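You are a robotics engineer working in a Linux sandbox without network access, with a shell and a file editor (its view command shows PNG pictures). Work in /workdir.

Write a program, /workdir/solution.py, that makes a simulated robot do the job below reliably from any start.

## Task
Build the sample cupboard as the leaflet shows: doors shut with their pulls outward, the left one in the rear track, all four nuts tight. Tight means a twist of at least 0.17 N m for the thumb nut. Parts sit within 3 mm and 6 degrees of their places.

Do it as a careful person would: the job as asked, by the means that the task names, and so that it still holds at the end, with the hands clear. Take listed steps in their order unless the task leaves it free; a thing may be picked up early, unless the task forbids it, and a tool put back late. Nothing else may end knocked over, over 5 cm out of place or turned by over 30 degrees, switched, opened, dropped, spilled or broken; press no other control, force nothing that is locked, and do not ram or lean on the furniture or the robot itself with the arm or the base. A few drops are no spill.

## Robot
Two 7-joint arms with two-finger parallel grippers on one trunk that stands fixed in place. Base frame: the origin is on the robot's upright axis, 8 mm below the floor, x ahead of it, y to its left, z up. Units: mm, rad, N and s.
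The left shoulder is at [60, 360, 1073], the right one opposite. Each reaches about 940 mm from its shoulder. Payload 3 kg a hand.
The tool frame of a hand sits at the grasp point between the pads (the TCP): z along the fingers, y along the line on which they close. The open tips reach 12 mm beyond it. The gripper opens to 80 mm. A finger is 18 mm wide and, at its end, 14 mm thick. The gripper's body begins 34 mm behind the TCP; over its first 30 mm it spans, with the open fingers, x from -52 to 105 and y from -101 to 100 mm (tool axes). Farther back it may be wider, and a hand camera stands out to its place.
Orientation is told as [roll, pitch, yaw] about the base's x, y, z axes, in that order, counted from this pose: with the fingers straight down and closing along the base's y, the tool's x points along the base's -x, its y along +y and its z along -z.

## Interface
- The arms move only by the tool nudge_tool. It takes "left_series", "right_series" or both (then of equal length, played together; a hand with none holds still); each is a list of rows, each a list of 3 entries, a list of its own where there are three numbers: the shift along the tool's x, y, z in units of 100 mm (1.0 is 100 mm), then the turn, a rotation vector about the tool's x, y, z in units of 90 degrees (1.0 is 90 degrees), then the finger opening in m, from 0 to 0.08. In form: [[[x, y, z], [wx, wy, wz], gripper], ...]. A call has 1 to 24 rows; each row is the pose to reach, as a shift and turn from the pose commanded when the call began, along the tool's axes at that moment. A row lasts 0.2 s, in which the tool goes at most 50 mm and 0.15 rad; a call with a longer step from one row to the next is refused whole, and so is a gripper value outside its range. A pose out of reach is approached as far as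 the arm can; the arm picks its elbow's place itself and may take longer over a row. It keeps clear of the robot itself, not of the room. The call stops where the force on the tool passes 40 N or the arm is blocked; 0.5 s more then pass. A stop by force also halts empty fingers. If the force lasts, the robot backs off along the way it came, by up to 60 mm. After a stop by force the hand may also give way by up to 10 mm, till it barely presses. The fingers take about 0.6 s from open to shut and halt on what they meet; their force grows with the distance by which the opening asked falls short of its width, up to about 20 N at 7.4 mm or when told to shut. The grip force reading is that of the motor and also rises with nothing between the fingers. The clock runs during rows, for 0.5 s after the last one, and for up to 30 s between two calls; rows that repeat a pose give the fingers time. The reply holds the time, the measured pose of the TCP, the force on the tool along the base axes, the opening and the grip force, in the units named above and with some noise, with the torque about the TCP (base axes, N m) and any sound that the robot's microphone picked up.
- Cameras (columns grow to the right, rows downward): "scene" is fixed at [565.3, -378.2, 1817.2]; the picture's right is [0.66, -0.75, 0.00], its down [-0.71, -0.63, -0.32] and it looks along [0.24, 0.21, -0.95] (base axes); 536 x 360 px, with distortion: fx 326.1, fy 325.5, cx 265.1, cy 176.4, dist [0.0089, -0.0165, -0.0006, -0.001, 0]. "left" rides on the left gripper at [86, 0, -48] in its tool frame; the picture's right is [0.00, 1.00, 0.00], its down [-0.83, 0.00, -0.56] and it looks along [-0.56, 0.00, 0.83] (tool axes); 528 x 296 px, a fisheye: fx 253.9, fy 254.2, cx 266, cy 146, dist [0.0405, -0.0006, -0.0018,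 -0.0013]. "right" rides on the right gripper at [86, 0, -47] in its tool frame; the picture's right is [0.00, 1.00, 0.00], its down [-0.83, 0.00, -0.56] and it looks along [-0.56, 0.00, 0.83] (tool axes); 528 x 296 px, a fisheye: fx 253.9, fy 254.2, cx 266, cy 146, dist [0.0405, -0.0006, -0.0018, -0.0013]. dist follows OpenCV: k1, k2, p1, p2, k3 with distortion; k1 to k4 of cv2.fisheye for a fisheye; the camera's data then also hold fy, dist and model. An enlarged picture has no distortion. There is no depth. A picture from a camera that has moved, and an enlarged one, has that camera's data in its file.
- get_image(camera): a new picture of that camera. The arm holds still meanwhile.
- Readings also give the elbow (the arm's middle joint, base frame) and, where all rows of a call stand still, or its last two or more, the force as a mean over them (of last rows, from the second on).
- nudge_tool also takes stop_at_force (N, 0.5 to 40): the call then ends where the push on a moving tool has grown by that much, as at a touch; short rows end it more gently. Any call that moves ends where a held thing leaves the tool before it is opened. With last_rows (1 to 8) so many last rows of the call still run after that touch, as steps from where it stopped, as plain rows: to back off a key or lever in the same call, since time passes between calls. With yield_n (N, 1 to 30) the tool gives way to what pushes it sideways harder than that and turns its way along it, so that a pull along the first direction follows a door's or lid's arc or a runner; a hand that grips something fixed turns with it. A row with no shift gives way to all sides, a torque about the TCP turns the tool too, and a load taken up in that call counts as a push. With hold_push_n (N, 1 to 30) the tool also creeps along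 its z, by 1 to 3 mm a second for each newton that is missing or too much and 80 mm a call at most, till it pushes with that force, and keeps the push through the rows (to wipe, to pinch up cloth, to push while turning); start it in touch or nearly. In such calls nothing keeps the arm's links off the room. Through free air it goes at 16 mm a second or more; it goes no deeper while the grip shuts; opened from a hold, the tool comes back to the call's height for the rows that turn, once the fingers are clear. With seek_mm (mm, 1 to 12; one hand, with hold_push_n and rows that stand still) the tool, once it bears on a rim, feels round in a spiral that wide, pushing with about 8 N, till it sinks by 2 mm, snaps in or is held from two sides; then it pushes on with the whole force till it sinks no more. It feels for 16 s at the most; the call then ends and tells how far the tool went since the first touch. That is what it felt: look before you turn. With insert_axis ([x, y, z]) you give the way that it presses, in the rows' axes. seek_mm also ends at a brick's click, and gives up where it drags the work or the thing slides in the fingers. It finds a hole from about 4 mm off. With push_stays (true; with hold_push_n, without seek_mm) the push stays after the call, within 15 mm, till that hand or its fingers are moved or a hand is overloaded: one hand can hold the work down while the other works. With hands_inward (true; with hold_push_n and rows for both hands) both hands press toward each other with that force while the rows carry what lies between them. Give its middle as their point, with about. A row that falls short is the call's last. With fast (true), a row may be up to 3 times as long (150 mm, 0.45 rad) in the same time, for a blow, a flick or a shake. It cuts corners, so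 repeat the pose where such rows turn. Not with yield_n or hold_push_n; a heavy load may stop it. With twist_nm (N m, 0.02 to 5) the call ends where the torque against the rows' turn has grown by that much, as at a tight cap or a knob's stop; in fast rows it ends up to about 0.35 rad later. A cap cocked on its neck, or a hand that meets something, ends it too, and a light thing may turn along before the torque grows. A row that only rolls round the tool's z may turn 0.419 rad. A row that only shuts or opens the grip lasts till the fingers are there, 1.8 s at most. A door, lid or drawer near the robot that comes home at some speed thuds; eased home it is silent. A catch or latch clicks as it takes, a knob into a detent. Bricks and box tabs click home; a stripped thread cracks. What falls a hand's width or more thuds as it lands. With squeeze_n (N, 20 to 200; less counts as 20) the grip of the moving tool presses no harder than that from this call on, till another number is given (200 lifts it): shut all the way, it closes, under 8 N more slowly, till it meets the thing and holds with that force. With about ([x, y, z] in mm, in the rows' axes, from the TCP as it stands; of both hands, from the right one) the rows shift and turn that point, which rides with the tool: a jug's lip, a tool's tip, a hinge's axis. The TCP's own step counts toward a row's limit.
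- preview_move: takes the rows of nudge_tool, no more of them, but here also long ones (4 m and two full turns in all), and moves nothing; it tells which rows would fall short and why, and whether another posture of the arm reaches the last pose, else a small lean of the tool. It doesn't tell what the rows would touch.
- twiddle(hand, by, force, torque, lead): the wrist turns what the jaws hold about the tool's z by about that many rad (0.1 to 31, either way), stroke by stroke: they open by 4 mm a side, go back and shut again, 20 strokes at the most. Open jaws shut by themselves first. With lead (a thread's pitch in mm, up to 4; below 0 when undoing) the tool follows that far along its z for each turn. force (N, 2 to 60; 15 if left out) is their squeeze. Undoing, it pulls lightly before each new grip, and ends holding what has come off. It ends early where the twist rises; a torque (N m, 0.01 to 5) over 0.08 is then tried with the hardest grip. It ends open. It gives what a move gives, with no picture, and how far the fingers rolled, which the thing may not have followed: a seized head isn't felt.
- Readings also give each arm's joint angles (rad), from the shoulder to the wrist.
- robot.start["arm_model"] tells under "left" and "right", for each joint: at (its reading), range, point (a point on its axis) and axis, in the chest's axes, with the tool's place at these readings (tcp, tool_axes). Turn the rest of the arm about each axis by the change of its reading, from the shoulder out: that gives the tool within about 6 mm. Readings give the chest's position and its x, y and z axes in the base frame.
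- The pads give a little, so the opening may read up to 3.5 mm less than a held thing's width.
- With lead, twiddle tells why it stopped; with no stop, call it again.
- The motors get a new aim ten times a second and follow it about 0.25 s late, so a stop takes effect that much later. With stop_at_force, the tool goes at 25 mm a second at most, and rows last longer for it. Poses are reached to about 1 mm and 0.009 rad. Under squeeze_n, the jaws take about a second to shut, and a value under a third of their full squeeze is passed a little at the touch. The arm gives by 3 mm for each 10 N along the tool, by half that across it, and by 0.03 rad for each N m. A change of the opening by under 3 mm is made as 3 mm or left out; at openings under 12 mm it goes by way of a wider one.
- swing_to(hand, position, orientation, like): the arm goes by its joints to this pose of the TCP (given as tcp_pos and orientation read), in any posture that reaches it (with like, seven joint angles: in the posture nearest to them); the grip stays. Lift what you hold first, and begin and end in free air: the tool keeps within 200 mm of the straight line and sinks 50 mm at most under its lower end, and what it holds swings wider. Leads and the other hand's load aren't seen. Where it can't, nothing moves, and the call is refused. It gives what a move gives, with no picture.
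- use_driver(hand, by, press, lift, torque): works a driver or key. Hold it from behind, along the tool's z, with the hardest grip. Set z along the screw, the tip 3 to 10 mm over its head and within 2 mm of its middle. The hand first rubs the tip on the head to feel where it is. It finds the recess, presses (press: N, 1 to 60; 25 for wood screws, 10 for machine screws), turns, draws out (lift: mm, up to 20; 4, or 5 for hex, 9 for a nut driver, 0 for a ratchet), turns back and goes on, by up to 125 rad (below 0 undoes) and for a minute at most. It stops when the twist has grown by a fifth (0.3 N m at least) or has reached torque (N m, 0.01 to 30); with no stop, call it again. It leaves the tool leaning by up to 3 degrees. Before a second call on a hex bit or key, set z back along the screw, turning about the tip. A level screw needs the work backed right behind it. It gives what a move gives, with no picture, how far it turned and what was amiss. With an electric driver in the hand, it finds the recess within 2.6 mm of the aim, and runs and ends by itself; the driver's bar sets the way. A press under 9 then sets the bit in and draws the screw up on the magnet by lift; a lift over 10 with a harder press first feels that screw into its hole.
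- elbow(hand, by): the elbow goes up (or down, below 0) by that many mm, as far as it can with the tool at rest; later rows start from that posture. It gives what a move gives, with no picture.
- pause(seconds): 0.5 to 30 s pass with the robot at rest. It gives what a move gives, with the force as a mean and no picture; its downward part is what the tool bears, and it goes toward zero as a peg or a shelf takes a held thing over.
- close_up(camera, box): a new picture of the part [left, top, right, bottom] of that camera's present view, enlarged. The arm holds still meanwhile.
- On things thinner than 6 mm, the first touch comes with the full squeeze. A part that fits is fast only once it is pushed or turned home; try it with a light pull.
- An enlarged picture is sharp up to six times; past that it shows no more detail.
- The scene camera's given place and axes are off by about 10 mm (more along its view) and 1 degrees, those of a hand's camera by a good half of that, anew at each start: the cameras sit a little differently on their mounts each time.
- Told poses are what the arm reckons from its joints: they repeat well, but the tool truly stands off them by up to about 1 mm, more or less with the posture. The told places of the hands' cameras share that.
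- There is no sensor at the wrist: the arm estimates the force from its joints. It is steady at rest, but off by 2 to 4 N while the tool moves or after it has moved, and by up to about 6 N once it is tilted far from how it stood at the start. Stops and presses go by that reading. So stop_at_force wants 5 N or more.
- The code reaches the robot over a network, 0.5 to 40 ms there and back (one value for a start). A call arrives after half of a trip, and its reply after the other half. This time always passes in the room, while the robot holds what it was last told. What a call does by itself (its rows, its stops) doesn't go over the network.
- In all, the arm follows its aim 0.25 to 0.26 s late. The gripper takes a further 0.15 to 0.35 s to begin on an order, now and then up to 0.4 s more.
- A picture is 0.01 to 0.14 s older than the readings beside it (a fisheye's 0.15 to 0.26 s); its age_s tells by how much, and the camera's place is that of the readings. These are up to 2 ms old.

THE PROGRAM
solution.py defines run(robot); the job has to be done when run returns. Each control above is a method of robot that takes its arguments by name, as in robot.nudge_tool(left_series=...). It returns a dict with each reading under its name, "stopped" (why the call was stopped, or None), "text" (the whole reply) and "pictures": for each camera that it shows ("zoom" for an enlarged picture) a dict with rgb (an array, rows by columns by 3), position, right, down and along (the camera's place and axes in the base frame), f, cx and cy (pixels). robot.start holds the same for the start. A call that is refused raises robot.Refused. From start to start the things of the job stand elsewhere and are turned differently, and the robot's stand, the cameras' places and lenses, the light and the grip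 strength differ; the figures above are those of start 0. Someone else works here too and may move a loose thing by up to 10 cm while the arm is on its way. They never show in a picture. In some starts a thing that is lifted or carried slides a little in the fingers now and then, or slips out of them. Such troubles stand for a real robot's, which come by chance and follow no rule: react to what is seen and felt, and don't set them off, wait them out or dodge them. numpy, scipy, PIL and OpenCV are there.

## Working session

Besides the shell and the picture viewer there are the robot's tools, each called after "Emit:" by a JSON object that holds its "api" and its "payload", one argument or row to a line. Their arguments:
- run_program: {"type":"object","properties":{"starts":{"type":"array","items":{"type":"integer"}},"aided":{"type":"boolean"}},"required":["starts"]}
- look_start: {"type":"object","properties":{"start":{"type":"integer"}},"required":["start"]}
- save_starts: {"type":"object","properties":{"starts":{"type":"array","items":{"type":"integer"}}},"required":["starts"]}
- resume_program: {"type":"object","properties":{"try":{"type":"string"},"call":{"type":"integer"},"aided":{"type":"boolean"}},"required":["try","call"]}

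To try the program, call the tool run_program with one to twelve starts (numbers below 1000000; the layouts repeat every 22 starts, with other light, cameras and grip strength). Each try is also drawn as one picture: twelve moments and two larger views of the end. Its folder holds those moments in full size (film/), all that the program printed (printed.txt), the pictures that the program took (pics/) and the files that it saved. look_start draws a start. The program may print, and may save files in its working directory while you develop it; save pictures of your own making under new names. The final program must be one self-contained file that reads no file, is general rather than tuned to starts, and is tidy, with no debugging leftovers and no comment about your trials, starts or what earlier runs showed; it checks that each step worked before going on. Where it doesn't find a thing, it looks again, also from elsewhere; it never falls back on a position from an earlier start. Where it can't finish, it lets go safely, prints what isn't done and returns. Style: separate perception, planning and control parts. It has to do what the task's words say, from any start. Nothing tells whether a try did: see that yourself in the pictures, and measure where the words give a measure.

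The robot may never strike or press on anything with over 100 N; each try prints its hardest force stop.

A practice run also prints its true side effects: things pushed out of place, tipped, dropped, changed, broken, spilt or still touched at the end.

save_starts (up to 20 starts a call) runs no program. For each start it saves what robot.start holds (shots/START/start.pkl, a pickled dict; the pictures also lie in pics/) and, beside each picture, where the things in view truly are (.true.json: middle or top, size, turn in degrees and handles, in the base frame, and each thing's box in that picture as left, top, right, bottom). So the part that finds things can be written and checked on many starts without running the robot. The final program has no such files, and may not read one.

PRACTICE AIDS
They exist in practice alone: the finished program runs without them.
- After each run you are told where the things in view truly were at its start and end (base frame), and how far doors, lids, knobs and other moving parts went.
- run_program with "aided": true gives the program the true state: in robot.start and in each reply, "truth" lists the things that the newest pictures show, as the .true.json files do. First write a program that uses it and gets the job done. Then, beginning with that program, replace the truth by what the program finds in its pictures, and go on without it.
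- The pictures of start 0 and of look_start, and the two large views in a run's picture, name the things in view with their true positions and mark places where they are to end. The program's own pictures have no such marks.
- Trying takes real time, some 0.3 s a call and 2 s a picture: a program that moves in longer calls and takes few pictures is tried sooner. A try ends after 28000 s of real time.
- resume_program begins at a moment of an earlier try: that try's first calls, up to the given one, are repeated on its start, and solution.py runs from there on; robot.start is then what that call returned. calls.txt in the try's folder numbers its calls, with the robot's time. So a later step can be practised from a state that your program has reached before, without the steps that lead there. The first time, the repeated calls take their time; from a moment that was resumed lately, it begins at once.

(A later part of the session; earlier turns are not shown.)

```bash
cd /workdir && ls -la . src dev runs | head -120 && wc -l src/*.py
```

```text
.:
total 48
drwxr-xr-x  9 agent agent 4096 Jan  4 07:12 .
drwxr-xr-x 22 root  root  4096 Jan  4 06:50 ..
drwxr-xr-x  2 agent agent 4096 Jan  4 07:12 __pycache__
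drwxr-xr-x  3 agent agent 4096 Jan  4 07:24 dev
-rw-r--r--  1 agent agent  619 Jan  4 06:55 mont.py
drwxr-xr-x  2 agent agent 4096 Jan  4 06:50 pics
drwxr-xr-x 21 agent agent 4096 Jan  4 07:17 runs
drwxr-xr-x 42 agent agent 4096 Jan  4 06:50 shots
-rw-r--r--  1 agent agent 2245 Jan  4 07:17 solution.py
drwxr-xr-x  2 agent agent 4096 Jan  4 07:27 src
drwxr-xr-x  3 agent agent 4096 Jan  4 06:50 start0

dev:
total 92
drwxr-xr-x 3 agent agent 4096 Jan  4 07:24 .
drwxr-xr-x 9 agent agent 4096 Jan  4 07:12 ..
drwxr-xr-x 2 agent agent 4096 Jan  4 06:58 __pycache__
-rw-r--r-- 1 agent agent 1794 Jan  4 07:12 ctl0.py
-rw-r--r-- 1 agent agent 1198 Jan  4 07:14 e1.py
-rw-r--r-- 1 agent agent 1310 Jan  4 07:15 e2.py
-rw-r--r-- 1 agent agent 1877 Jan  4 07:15 e3.py
-rw-r--r-- 1 agent agent  871 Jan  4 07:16 e4.py
-rw-r--r-- 1 agent agent 1065 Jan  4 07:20 e5.py
-rw-r--r-- 1 agent agent  745 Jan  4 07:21 e6.py
-rw-r--r-- 1 agent agent 1888 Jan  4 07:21 e7.py
-rw-r--r-- 1 agent agent  520 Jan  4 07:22 e8.py
-rw-r--r-- 1 agent agent 1389 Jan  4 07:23 e9.py
-rw-r--r-- 1 agent agent 2089 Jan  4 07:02 g1.py
-rw-r--r-- 1 agent agent 6676 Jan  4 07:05 g2.py
-rw-r--r-- 1 agent agent 1472 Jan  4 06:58 log.py
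-rw-r--r-- 1 agent agent 1332 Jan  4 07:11 maps.py
-rw-r--r-- 1 agent agent 1159 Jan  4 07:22 s7.py
-rw-r--r-- 1 agent agent 1487 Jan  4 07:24 t1.py
-rw-r--r-- 1 agent agent 1127 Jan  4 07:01 tri.py
-rw-r--r-- 1 agent agent  898 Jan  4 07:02 vis.py
-rw-r--r-- 1 agent agent 2887 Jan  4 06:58 x0.py

runs:
total 84
drwxr-xr-x 21 agent agent 4096 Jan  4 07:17 .
drwxr-xr-x  9 agent agent 4096 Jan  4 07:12 ..
drwxr-xr-x  4 agent agent 4096 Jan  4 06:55 003_start7
drwxr-xr-x  4 agent agent 4096 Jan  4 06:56 004_start7
drwxr-xr-x  4 agent agent 4096 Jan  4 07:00 005_start7
drwxr-xr-x  4 agent agent 4096 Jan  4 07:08 006_start31
drwxr-xr-x  4 agent agent 4096 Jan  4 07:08 006_start9
drwxr-xr-x  4 agent agent 4096 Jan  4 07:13 007_start0
drwxr-xr-x  4 agent agent 4096 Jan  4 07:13 007_start1
drwxr-xr-x  4 agent agent 4096 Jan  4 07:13 007_start10
drwxr-xr-x  4 agent agent 4096 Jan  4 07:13 007_start2
drwxr-xr-x  4 agent agent 4096 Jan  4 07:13 007_start3
drwxr-xr-x  4 agent agent 4096 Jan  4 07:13 007_start4
drwxr-xr-x  4 agent agent 4096 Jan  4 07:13 007_start5
drwxr-xr-x  4 agent agent 4096 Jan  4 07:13 007_start6
drwxr-xr-x  4 agent agent 4096 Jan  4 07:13 007_start7
drwxr-xr-x  4 agent agent 4096 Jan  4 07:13 007_start8
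drwxr-xr-x  4 agent agent 4096 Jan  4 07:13 007_start9
drwxr-xr-x  4 agent agent 4096 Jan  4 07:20 008_start14
drwxr-xr-x  4 agent agent 4096 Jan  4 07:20 008_start19
drwxr-xr-x  4 agent agent 4096 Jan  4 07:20 008_start21

src:
total 84
drwxr-xr-x 2 agent agent  4096 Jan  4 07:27 .
drwxr-xr-x 9 agent agent  4096 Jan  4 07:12 ..
-rw-r--r-- 1 agent agent  3017 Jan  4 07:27 00_head.py
-rw-r--r-- 1 agent agent  9728 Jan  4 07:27 10_shapes.py
-rw-r--r-- 1 agent agent  1662 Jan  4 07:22 12_robot.py
-rw-r--r-- 1 agent agent  2289 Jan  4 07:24 14_solids.py
-rw-r--r-- 1 agent agent  3767 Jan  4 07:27 16_cupboard.py
-rw-r--r-- 1 agent agent 15960 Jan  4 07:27 20_vision.py
-rw-r--r-- 1 agent agent  8517 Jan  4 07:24 30_search.py
-rw-r--r-- 1 agent agent 10674 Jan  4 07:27 40_plan.py
-rw-r--r-- 1 agent agent  6997 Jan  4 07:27 50_control.py
  113 src/00_head.py
  208 src/10_shapes.py
   38 src/12_robot.py
   41 src/14_solids.py
   94 src/16_cupboard.py
  325 src/20_vision.py
  164 src/30_search.py
  229 src/40_plan.py
  164 src/50_control.py
 1376 total
```

```bash
cd /workdir && cat src/00_head.py src/10_shapes.py src/12_robot.py src/14_solids.py
```

```text
"""Builds the sample cupboard with two arms.

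The file has five parts: geometry, the kit's shapes, perception, planning and
control; the job at its end ties them together. Units are mm, rad, N and s.
A pose is a 4 x 4 matrix; unless said otherwise it is given in the base frame.
"""
import itertools
from dataclasses import dataclass
from functools import cache, cached_property

import cv2
import numpy as np
from scipy.spatial import cKDTree
from scipy.spatial.transform import Rotation

# ======================================================================
# Geometry
# ======================================================================

UP = np.array([0.0, 0.0, 1.0])
SIDES = ("left", "right")
FINGERS_DOWN = np.diag([-1.0, 1.0, -1.0, 1.0])


def pose(shift=(0, 0, 0), turn=(0, 0, 0)):
    """The pose with this position and rotation vector."""
    out = np.eye(4)
    out[:3, :3] = cv2.Rodrigues(np.array(turn, float))[0]
    out[:3, 3] = shift
    return out


def at(x=0.0, y=0.0, z=0.0, yaw=0.0):
    return pose((x, y, z), (0, 0, yaw))


def raised(frame, height):
    return at(z=height) @ frame


def inverse(frame):
    out = np.eye(4)
    out[:3, :3] = frame[:3, :3].T
    out[:3, 3] = -frame[:3, :3].T @ frame[:3, 3]
    return out


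def apply(frame, points):
    return np.asarray(points, float) @ frame[:3, :3].T + frame[:3, 3]


def turn_of(frame):
    return Rotation.from_matrix(frame[:3, :3]).as_rotvec()


def yaw_of(frame):
    return np.arctan2(frame[1, 0], frame[0, 0])


def tilt_of(frame):
    return np.arccos(np.clip(frame[2, 2], -1, 1))


def upright(frame):
    return at(*frame[:3, 3], yaw=yaw_of(frame))


def wrap(angle, period=2 * np.pi):
    return (angle + period / 2) % period - period / 2


def unit(vectors):
    return vectors / (np.linalg.norm(vectors, axis=-1, keepdims=True) + 1e-12)


def step_between(start, end):
    """Shift and turn from one pose to another, along the first one's axes."""
    relative = inverse(start) @ end
    return np.r_[relative[:3, 3], turn_of(relative)]


def stepped(frame, step):
    return frame @ pose(step[:3], step[3:])


def distance(start, end):
    """How far two poses are apart: (mm, rad)."""
    step = step_between(start, end)
    return np.linalg.norm(step[:3]), np.linalg.norm(step[3:])


def between(start, end, length, angle):
    """Poses on the straight way to end, no farther apart than length and angle."""
    step = step_between(start, end)
    count = int(max(1, np.ceil(np.linalg.norm(step[:3]) / length),
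                    np.ceil(np.linalg.norm(step[3:]) / angle)))
    return [stepped(start, step * k / count) for k in range(1, count + 1)]


def without(things, *unwanted):
    return [thing for thing in things if thing not in unwanted]


def placed(frame, position):
    """The same orientation at another position."""
    return at(*(position - frame[:3, 3])) @ frame


def spun(frame, yaw):
    """The pose turned on the spot about the upright."""
    return placed(at(yaw=yaw) @ frame, frame[:3, 3])


# ======================================================================
# The kit's shapes
# ======================================================================


def span(value):
    """A (low, high) pair, or a width that is centred on zero."""
    return (-value / 2, value / 2) if np.isscalar(value) else tuple(sorted(value))


def block(x, y, z):
    return np.array([span(x), span(y), span(z)], float).T


def around(middle, width):
    return middle - width / 2, middle + width / 2


class Shape:
    """Blocks and upright cylinders, with the edges that a camera sees of them.

    The origin is the middle of the foot. rods are (x, y, radius, low, high),
    rings are (centre, radius, axis) and lines are pairs of points on a face.
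    """

    def __init__(self, name, blocks=(), rods=(), rings=(), lines=(), symmetry=2):
        self.name = name
        self.symmetry = symmetry
        self.blocks = np.array(blocks, float).reshape(-1, 2, 3)
        self.rods = np.array(rods, float).reshape(-1, 5)
        self.solids = np.array(list(self.blocks) + [
            block(around(x, 2 * r), around(y, 2 * r), (low, high)) for x, y, r, low, high in rods])
        self.low, self.high = self.solids[:, 0].min(0), self.solids[:, 1].max(0)
        self.middle = (self.low + self.high) / 2
        self.height = self.high[2]
        self.corners = np.array(list(itertools.product(*zip(self.low, self.high))))
        self.rounding = np.r_[np.zeros(len(self.blocks)), np.ptp(self.solids[len(self.blocks):], axis=1).min(1) / 2]
        self.rings, self.lines = rings, lines

    @cached_property
    def pieces(self):
        pieces = [edge for low, high in self.blocks for edge in self._block_edges(low, high)]
        pieces += [self._line(*ends) for ends in self.lines]
        pieces += [arc for ring in self.rings for arc in self._ring(*ring)]
        return [piece for piece in pieces if len(piece[0])]

    @cached_property
    def edges(self):
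        return self._joined(self.pieces)

    @staticmethod
    def _joined(pieces):
        numbers = [np.full(len(points), k) for k, (points, _) in enumerate(pieces)]
        return (np.concatenate([p for p, _ in pieces]), np.concatenate([t for _, t in pieces]),
                np.concatenate(numbers))

    @staticmethod
    def _line(start, end):
        start, end = np.array(start, float), np.array(end, float)
        length, tangent = np.linalg.norm(end - start), unit(end - start)
        along = np.linspace(1, length - 1, int(length - 0.9) if length > 3.5 else 0)
        return start + along[:, None] * tangent, np.tile(tangent, (len(along), 1))

    @staticmethod
    def _ring(centre, radius, axis):
        first, second = np.eye(3)[(axis + 1) % 3], np.eye(3)[(axis + 2) % 3]
        angles = np.linspace(0, 2 * np.pi, 4 * int(2 * radius + 0.1), endpoint=False)
        for arc in np.split(angles[:, None], 4):
            yield (np.array(centre) + radius * (np.cos(arc) * first + np.sin(arc) * second),
                   np.cos(arc) * second - np.sin(arc) * first)

    def _block_edges(self, low, high):
        """The stretches of a block's edges that stick out of the whole shape."""
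        for axis in range(3):
            others = [k for k in range(3) if k != axis]
            for corner in itertools.product(*[(low[k], high[k]) for k in others]):
                start, end = low.copy(), high.copy()
                start[others] = end[others] = corner
                points, tangents = self._line(start, end)
                filled = np.zeros(len(points), int)
                for signs in itertools.product((-0.2, 0.2), repeat=2):
                    probe = points[:, None].copy()
                    probe[:, 0, others] += signs
                    filled += ((probe > self.blocks[:, 0]) & (probe < self.blocks[:, 1])).all(2).any(1)
                yield points[filled == 1], tangents[filled == 1]

    def edges_from(self, eye):
        """Points, tangents and edge numbers, with the cylinders' outlines as seen from eye."""
        if not len(self.rods):
            return self.edges
        pieces = list(self.pieces)
        for x, y, radius, low, high in self.rods:
            towards = np.arctan2(eye[1] - y, eye[0] - x)
            half = np.arccos(min(1.0, radius / (np.hypot(eye[0] - x, eye[1] - y) + 1e-9)))
            for angle in (towards - half, towards + half):
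                u, v = x + radius * np.cos(angle), y + radius * np.sin(angle)
                pieces.append(self._line((u, v, low), (u, v, high)))
        return self._joined(pieces)

    def hides(self, points, eye, margin):
        """Which points the shape, grown by margin, hides from eye."""
        ray = eye - points
        ray[np.abs(ray) < 1e-9] = 1e-9

        def crossing(low, high, origin, way):
            a, b = (low - margin - origin) / way, (high + margin - origin) / way
            return np.maximum(np.minimum(a, b).max(-1), 0), np.minimum(np.maximum(a, b).min(-1), 1)

        hidden = np.zeros(len(points), bool)
        near = np.flatnonzero(np.less(*crossing(self.low, self.high, points, ray)))
        if not len(near):
            return hidden
        points, ray = points[near], ray[near]
        hit = np.less(*crossing(self.blocks[:, 0], self.blocks[:, 1], points[:, None], ray[:, None])).any(1)
        for x, y, radius, low, high in self.rods:
            enter, leave = crossing(low, high, points[:, 2:], ray[:, 2:])
            offset, square = points[:, :2] - (x, y), (ray[:, :2] ** 2).sum(1)
            closest = np.clip(-(offset * ray[:, :2]).sum(1) / square, enter, leave)
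            gap = np.linalg.norm(offset + closest[:, None] * ray[:, :2], axis=1)
            hit |= (enter < leave) & (gap < radius + margin)
        hidden[near] = hit
        return hidden


@dataclass(eq=False)
class Body:
    """A shape at a pose."""
    shape: Shape
    pose: np.ndarray

    @property
    def middle(self):
        return apply(self.pose, self.shape.middle)

    @property
    def corners(self):
        return apply(self.pose, self.shape.corners)


def fluted_panel(name, width, height, flutes, blocks=(), rings=(), symmetry=2):
    """A twin-wall panel; the mouths of its flutes show in its upper and lower edge."""
    pitch = (width - 1.25) / flutes
    lines = []
    for k, z in itertools.product(range(flutes), (0, height)):
        left, right = around((k - (flutes - 1) / 2) * pitch, pitch - 1.25)
        mouth = [(left, -2.75, z), (right, -2.75, z), (right, 2.75, z), (left, 2.75, z)]
        lines += list(zip(mouth, mouth[1:] + mouth[:1]))
    return Shape(name, [block(width, 8, (0, height)), *blocks], rings=rings, lines=lines, symmetry=symmetry)


FLOOR = 15.0            # the base plate's upper face above the table
ROD_TIP = 169.0
ROD_PLACES = [(x, y) for y in (55.0, -55.0) for x in (-135.0, 135.0)]
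POST_HEIGHT = 130.0
SIGNS = (-1, 1)

# The cupboard's front is towards -y; its left side, seen from there, towards -x.
BASE = Shape(
    "base",
    [block(299.7, 139.7, (3.7, FLOOR))]
    + [block(around(x, 9.7), around(y, 9.7), (FLOOR, FLOOR + 14)) for x, y in ROD_PLACES]
    + [block(241.8, around(y, 1.95), (FLOOR, FLOOR + 20)) for y in (-66.6, -55, -43.4)]
    + [block(around(6 * s, 1.95), (-43, 40.5), (FLOOR, FLOOR + 15)) for s in SIGNS]
    + [block(13.95, (40.5, 42.4), (FLOOR, FLOOR + 15))],
    rods=[(x, y, 2.95, FLOOR + 14, ROD_TIP - 1.5) for x, y in ROD_PLACES],
    rings=[((x, y, ROD_TIP - 0.3), 2.0, 2) for x, y in ROD_PLACES], symmetry=1)
POST = Shape(
    "corner post",
    [block((4.7 * a, 12.8 * a), (4.7 * b, 12.8 * b), (0, POST_HEIGHT)) for a in SIGNS for b in SIGNS]
    + [block((5.5 * s, 8 * s), 16, (0, POST_HEIGHT)) for s in SIGNS]
    + [block(16, (5.5 * s, 8 * s), (0, POST_HEIGHT)) for s in SIGNS], symmetry=4)
BACK = fluted_panel("back panel", 252.4, 129.4, 15)
SIDE = fluted_panel("side panel", 92.4, 129.4, 5, [block(59.8, (-16, -4), (61.3, 68.3))], symmetry=1)
DIVIDER = fluted_panel("divider", 78, 68, 5)
DOOR = fluted_panel("door", 128, 126, 8, symmetry=1,
                    rings=[((-42, 4.1 * s, 63), r, 1) for s in SIGNS for r in (8.4, 11.5)])
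SHELF = Shape("shelf", [block(258, 80, (0, 8))] + [block(199.6, (34.2 * s, 38.9 * s), (8, 24)) for s in SIGNS])
TOP = Shape(
    "top",
    [block(299.7, 139.7, (0, 10)), block(110, 13.2, (32.8, 45.8))]
    + [block(around(46 * s, 11.4), 11.4, (10, 32.8)) for s in SIGNS]
    + [block(236, around(y, 2), (-8, 0)) for y in (-68.4, -41.6)],
    rings=[((x, y, 10), 4.05, 2) for x, y in ROD_PLACES], symmetry=1)
NUT = Shape("thumb nut", rods=[(0, 0, 11.9, 4, 16), (0, 0, 8, 0, 4)],
            rings=[((0, 0, 16), 11.8, 2), ((0, 0, 16), 3.0, 2), ((0, 0, 4), 11.9, 2)], symmetry=0)
RACK_SLOTS = (-93, -31, 31, 93)
RACK = Shape("rack", [block(250, 216, (0, 8))]
             + [block(250, around(y + 9.8 * s, 9.8), (8, 30)) for y in RACK_SLOTS for s in SIGNS])
STAND = Shape("stand", [block(240, 47.6, (0, 12))])
LEAFLET = Shape("leaflet", [block(424, (0, 2), (0, 303))])

# The edges that tell a part's front from its back.
TELLTALES = {
    BASE: Shape("tracks", BASE.blocks[5:8]),
    SIDE: Shape("ledge", SIDE.blocks[1:]),
    DOOR: Shape("pull", [block(1, 1, (62, 63))], rings=DOOR.rings),
    TOP: Shape("rail", TOP.blocks[4:5]),
}
HALF_TURN = at(yaw=np.pi)

# How the kit comes: each group's first member carries the others.
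RACKED = [Body(RACK, at()), Body(DIVIDER, at(0, RACK_SLOTS[0], 9)), Body(BACK, at(0, RACK_SLOTS[3], 9))] + [
    Body(shape, at(x, y, 9)) for shape, x in ((SIDE, 80), (DOOR, -62)) for y in RACK_SLOTS[1:3]]
STANDING = [Body(STAND, at())] + [Body(POST, at(x, 0, 12)) for x in (-90, -30, 30, 90)]
LEANING_LEAFLET = Body(LEAFLET, pose((0, 0, 2), (-np.pi / 6, 0, 0)))
TOP_ON_BATTENS = 14.0


# ======================================================================
# The robot's shapes
# ======================================================================

FINGER_TIP = 10.0       # how far the pads reach beyond the TCP
PAD_MIDDLE = 2.5
PAD_REAR = -5.3
WRIST_TO_TCP = 207.0
WRIST_OFFSET = 88.0
ELBOW_OFFSET = 82.5
UPPER_ARM_LENGTH = 316.0
FOREARM_LENGTH = 384.0

PALM = Shape("palm", [block(48, 203, (-66, -33.5)), block(64, 203, (-105, -60)), block((-53, 0), 90, (-100, -44))],
             rods=[(0, 0, 48, -WRIST_TO_TCP - 95, -70)])
CAMERA = Shape("camera", [block((20, 106), 64, (-95, -33.5))])
WRIST = Shape("wrist", rods=[(0, 0, 58, -125, 125)])
FOREARM = Shape("forearm", rods=[(0, 0, 72, -FOREARM_LENGTH - 50, 0)])
UPPER_ARM = Shape("upper arm", rods=[(0, 0, 90, 0, UPPER_ARM_LENGTH + 90)])


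@cache
def fingers(gap):
    return Shape("fingers", [block(width, (s * (gap / 2 + inner), s * (gap / 2 + outer)), z) for s in SIGNS
                             for width, inner, outer, z in ((18, 0, 14, (PAD_REAR, FINGER_TIP)),
                                                            (20, 7, 21, (-14, -5)), (22, 7, 27, (-34, -14)))])


@cache
def finger_marks(gap):
    """The edges of the fingertips that the hand's own camera sees clearly."""
    lines = [((9, 1, FINGER_TIP), (9, 13, FINGER_TIP)), ((9, 9.1, PAD_REAR), (9, 9.1, 9)),
             ((9, 14, PAD_REAR), (9, 14, 8)), ((-9, 0, PAD_REAR), (-9, 7, PAD_REAR)),
             ((9, 0, PAD_REAR), (9, 8, PAD_REAR))]
    return Shape("finger marks", [block(1, 1, (-60, -59))],
                 lines=[[(x, s * (gap / 2 + y), z) for x, y, z in line] for s in SIGNS for line in lines])


class Solids:
    """The solids of some bodies as rounded boxes, for measuring clearances."""

    def __init__(self, bodies):
        self.centres = np.concatenate([apply(b.pose, b.shape.solids.mean(1)) for b in bodies])
        self.axes = np.concatenate([np.broadcast_to(b.pose[:3, :3].T, (len(b.shape.solids), 3, 3)) for b in bodies])
        self.radii = np.concatenate([b.shape.rounding for b in bodies])
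        sizes = np.concatenate([b.shape.solids[:, 1] - b.shape.solids[:, 0] for b in bodies])
        self.halves = sizes / 2 - self.radii[:, None]
        self.reach = (np.abs(self.axes) * self.halves[:, :, None]).sum(1) + self.radii[:, None]

    def nearest(self, chosen, points):
        """The point of each chosen box that is nearest to a point."""
        axes, centres, halves = self.axes[chosen], self.centres[chosen], self.halves[chosen]
        local = np.einsum("nij,nj->ni", axes, points - centres).clip(-halves, halves)
        return centres + np.einsum("nij,ni->nj", axes, local)

    def clearance(self, other, enough=40.0):
        """The least gap to the other solids, below zero where they overlap, and enough at the most."""
        apart = np.abs(self.centres[:, None] - other.centres) - self.reach[:, None] - other.reach
        mine, theirs = np.nonzero((apart < enough).all(2))
        if not len(mine):
            return enough
        there = other.centres[theirs]
        for _ in range(3):
            here = self.nearest(mine, there)
            there = other.nearest(theirs, here)
        crossed = np.cross(self.axes[mine][:, :, None], other.axes[theirs][:, None]).reshape(-1, 9, 3)
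        ways = np.concatenate([self.axes[mine], other.axes[theirs], crossed, (there - here)[:, None]], axis=1)
        ways = unit(ways + 1e-6 * UP)
        gaps = np.abs(np.einsum("nkj,nj->nk", ways, other.centres[theirs] - self.centres[mine]))
        for solids, chosen in ((self, mine), (other, theirs)):
            gaps -= (np.abs(ways @ solids.axes[chosen].transpose(0, 2, 1)) * solids.halves[chosen][:, None]).sum(2)
            gaps -= solids.radii[chosen][:, None]
        return min(enough, gaps.max(1).min())


def clearance(bodies, others, enough=40.0):
    return Solids(bodies).clearance(Solids(others), enough) if bodies and others else enough
```

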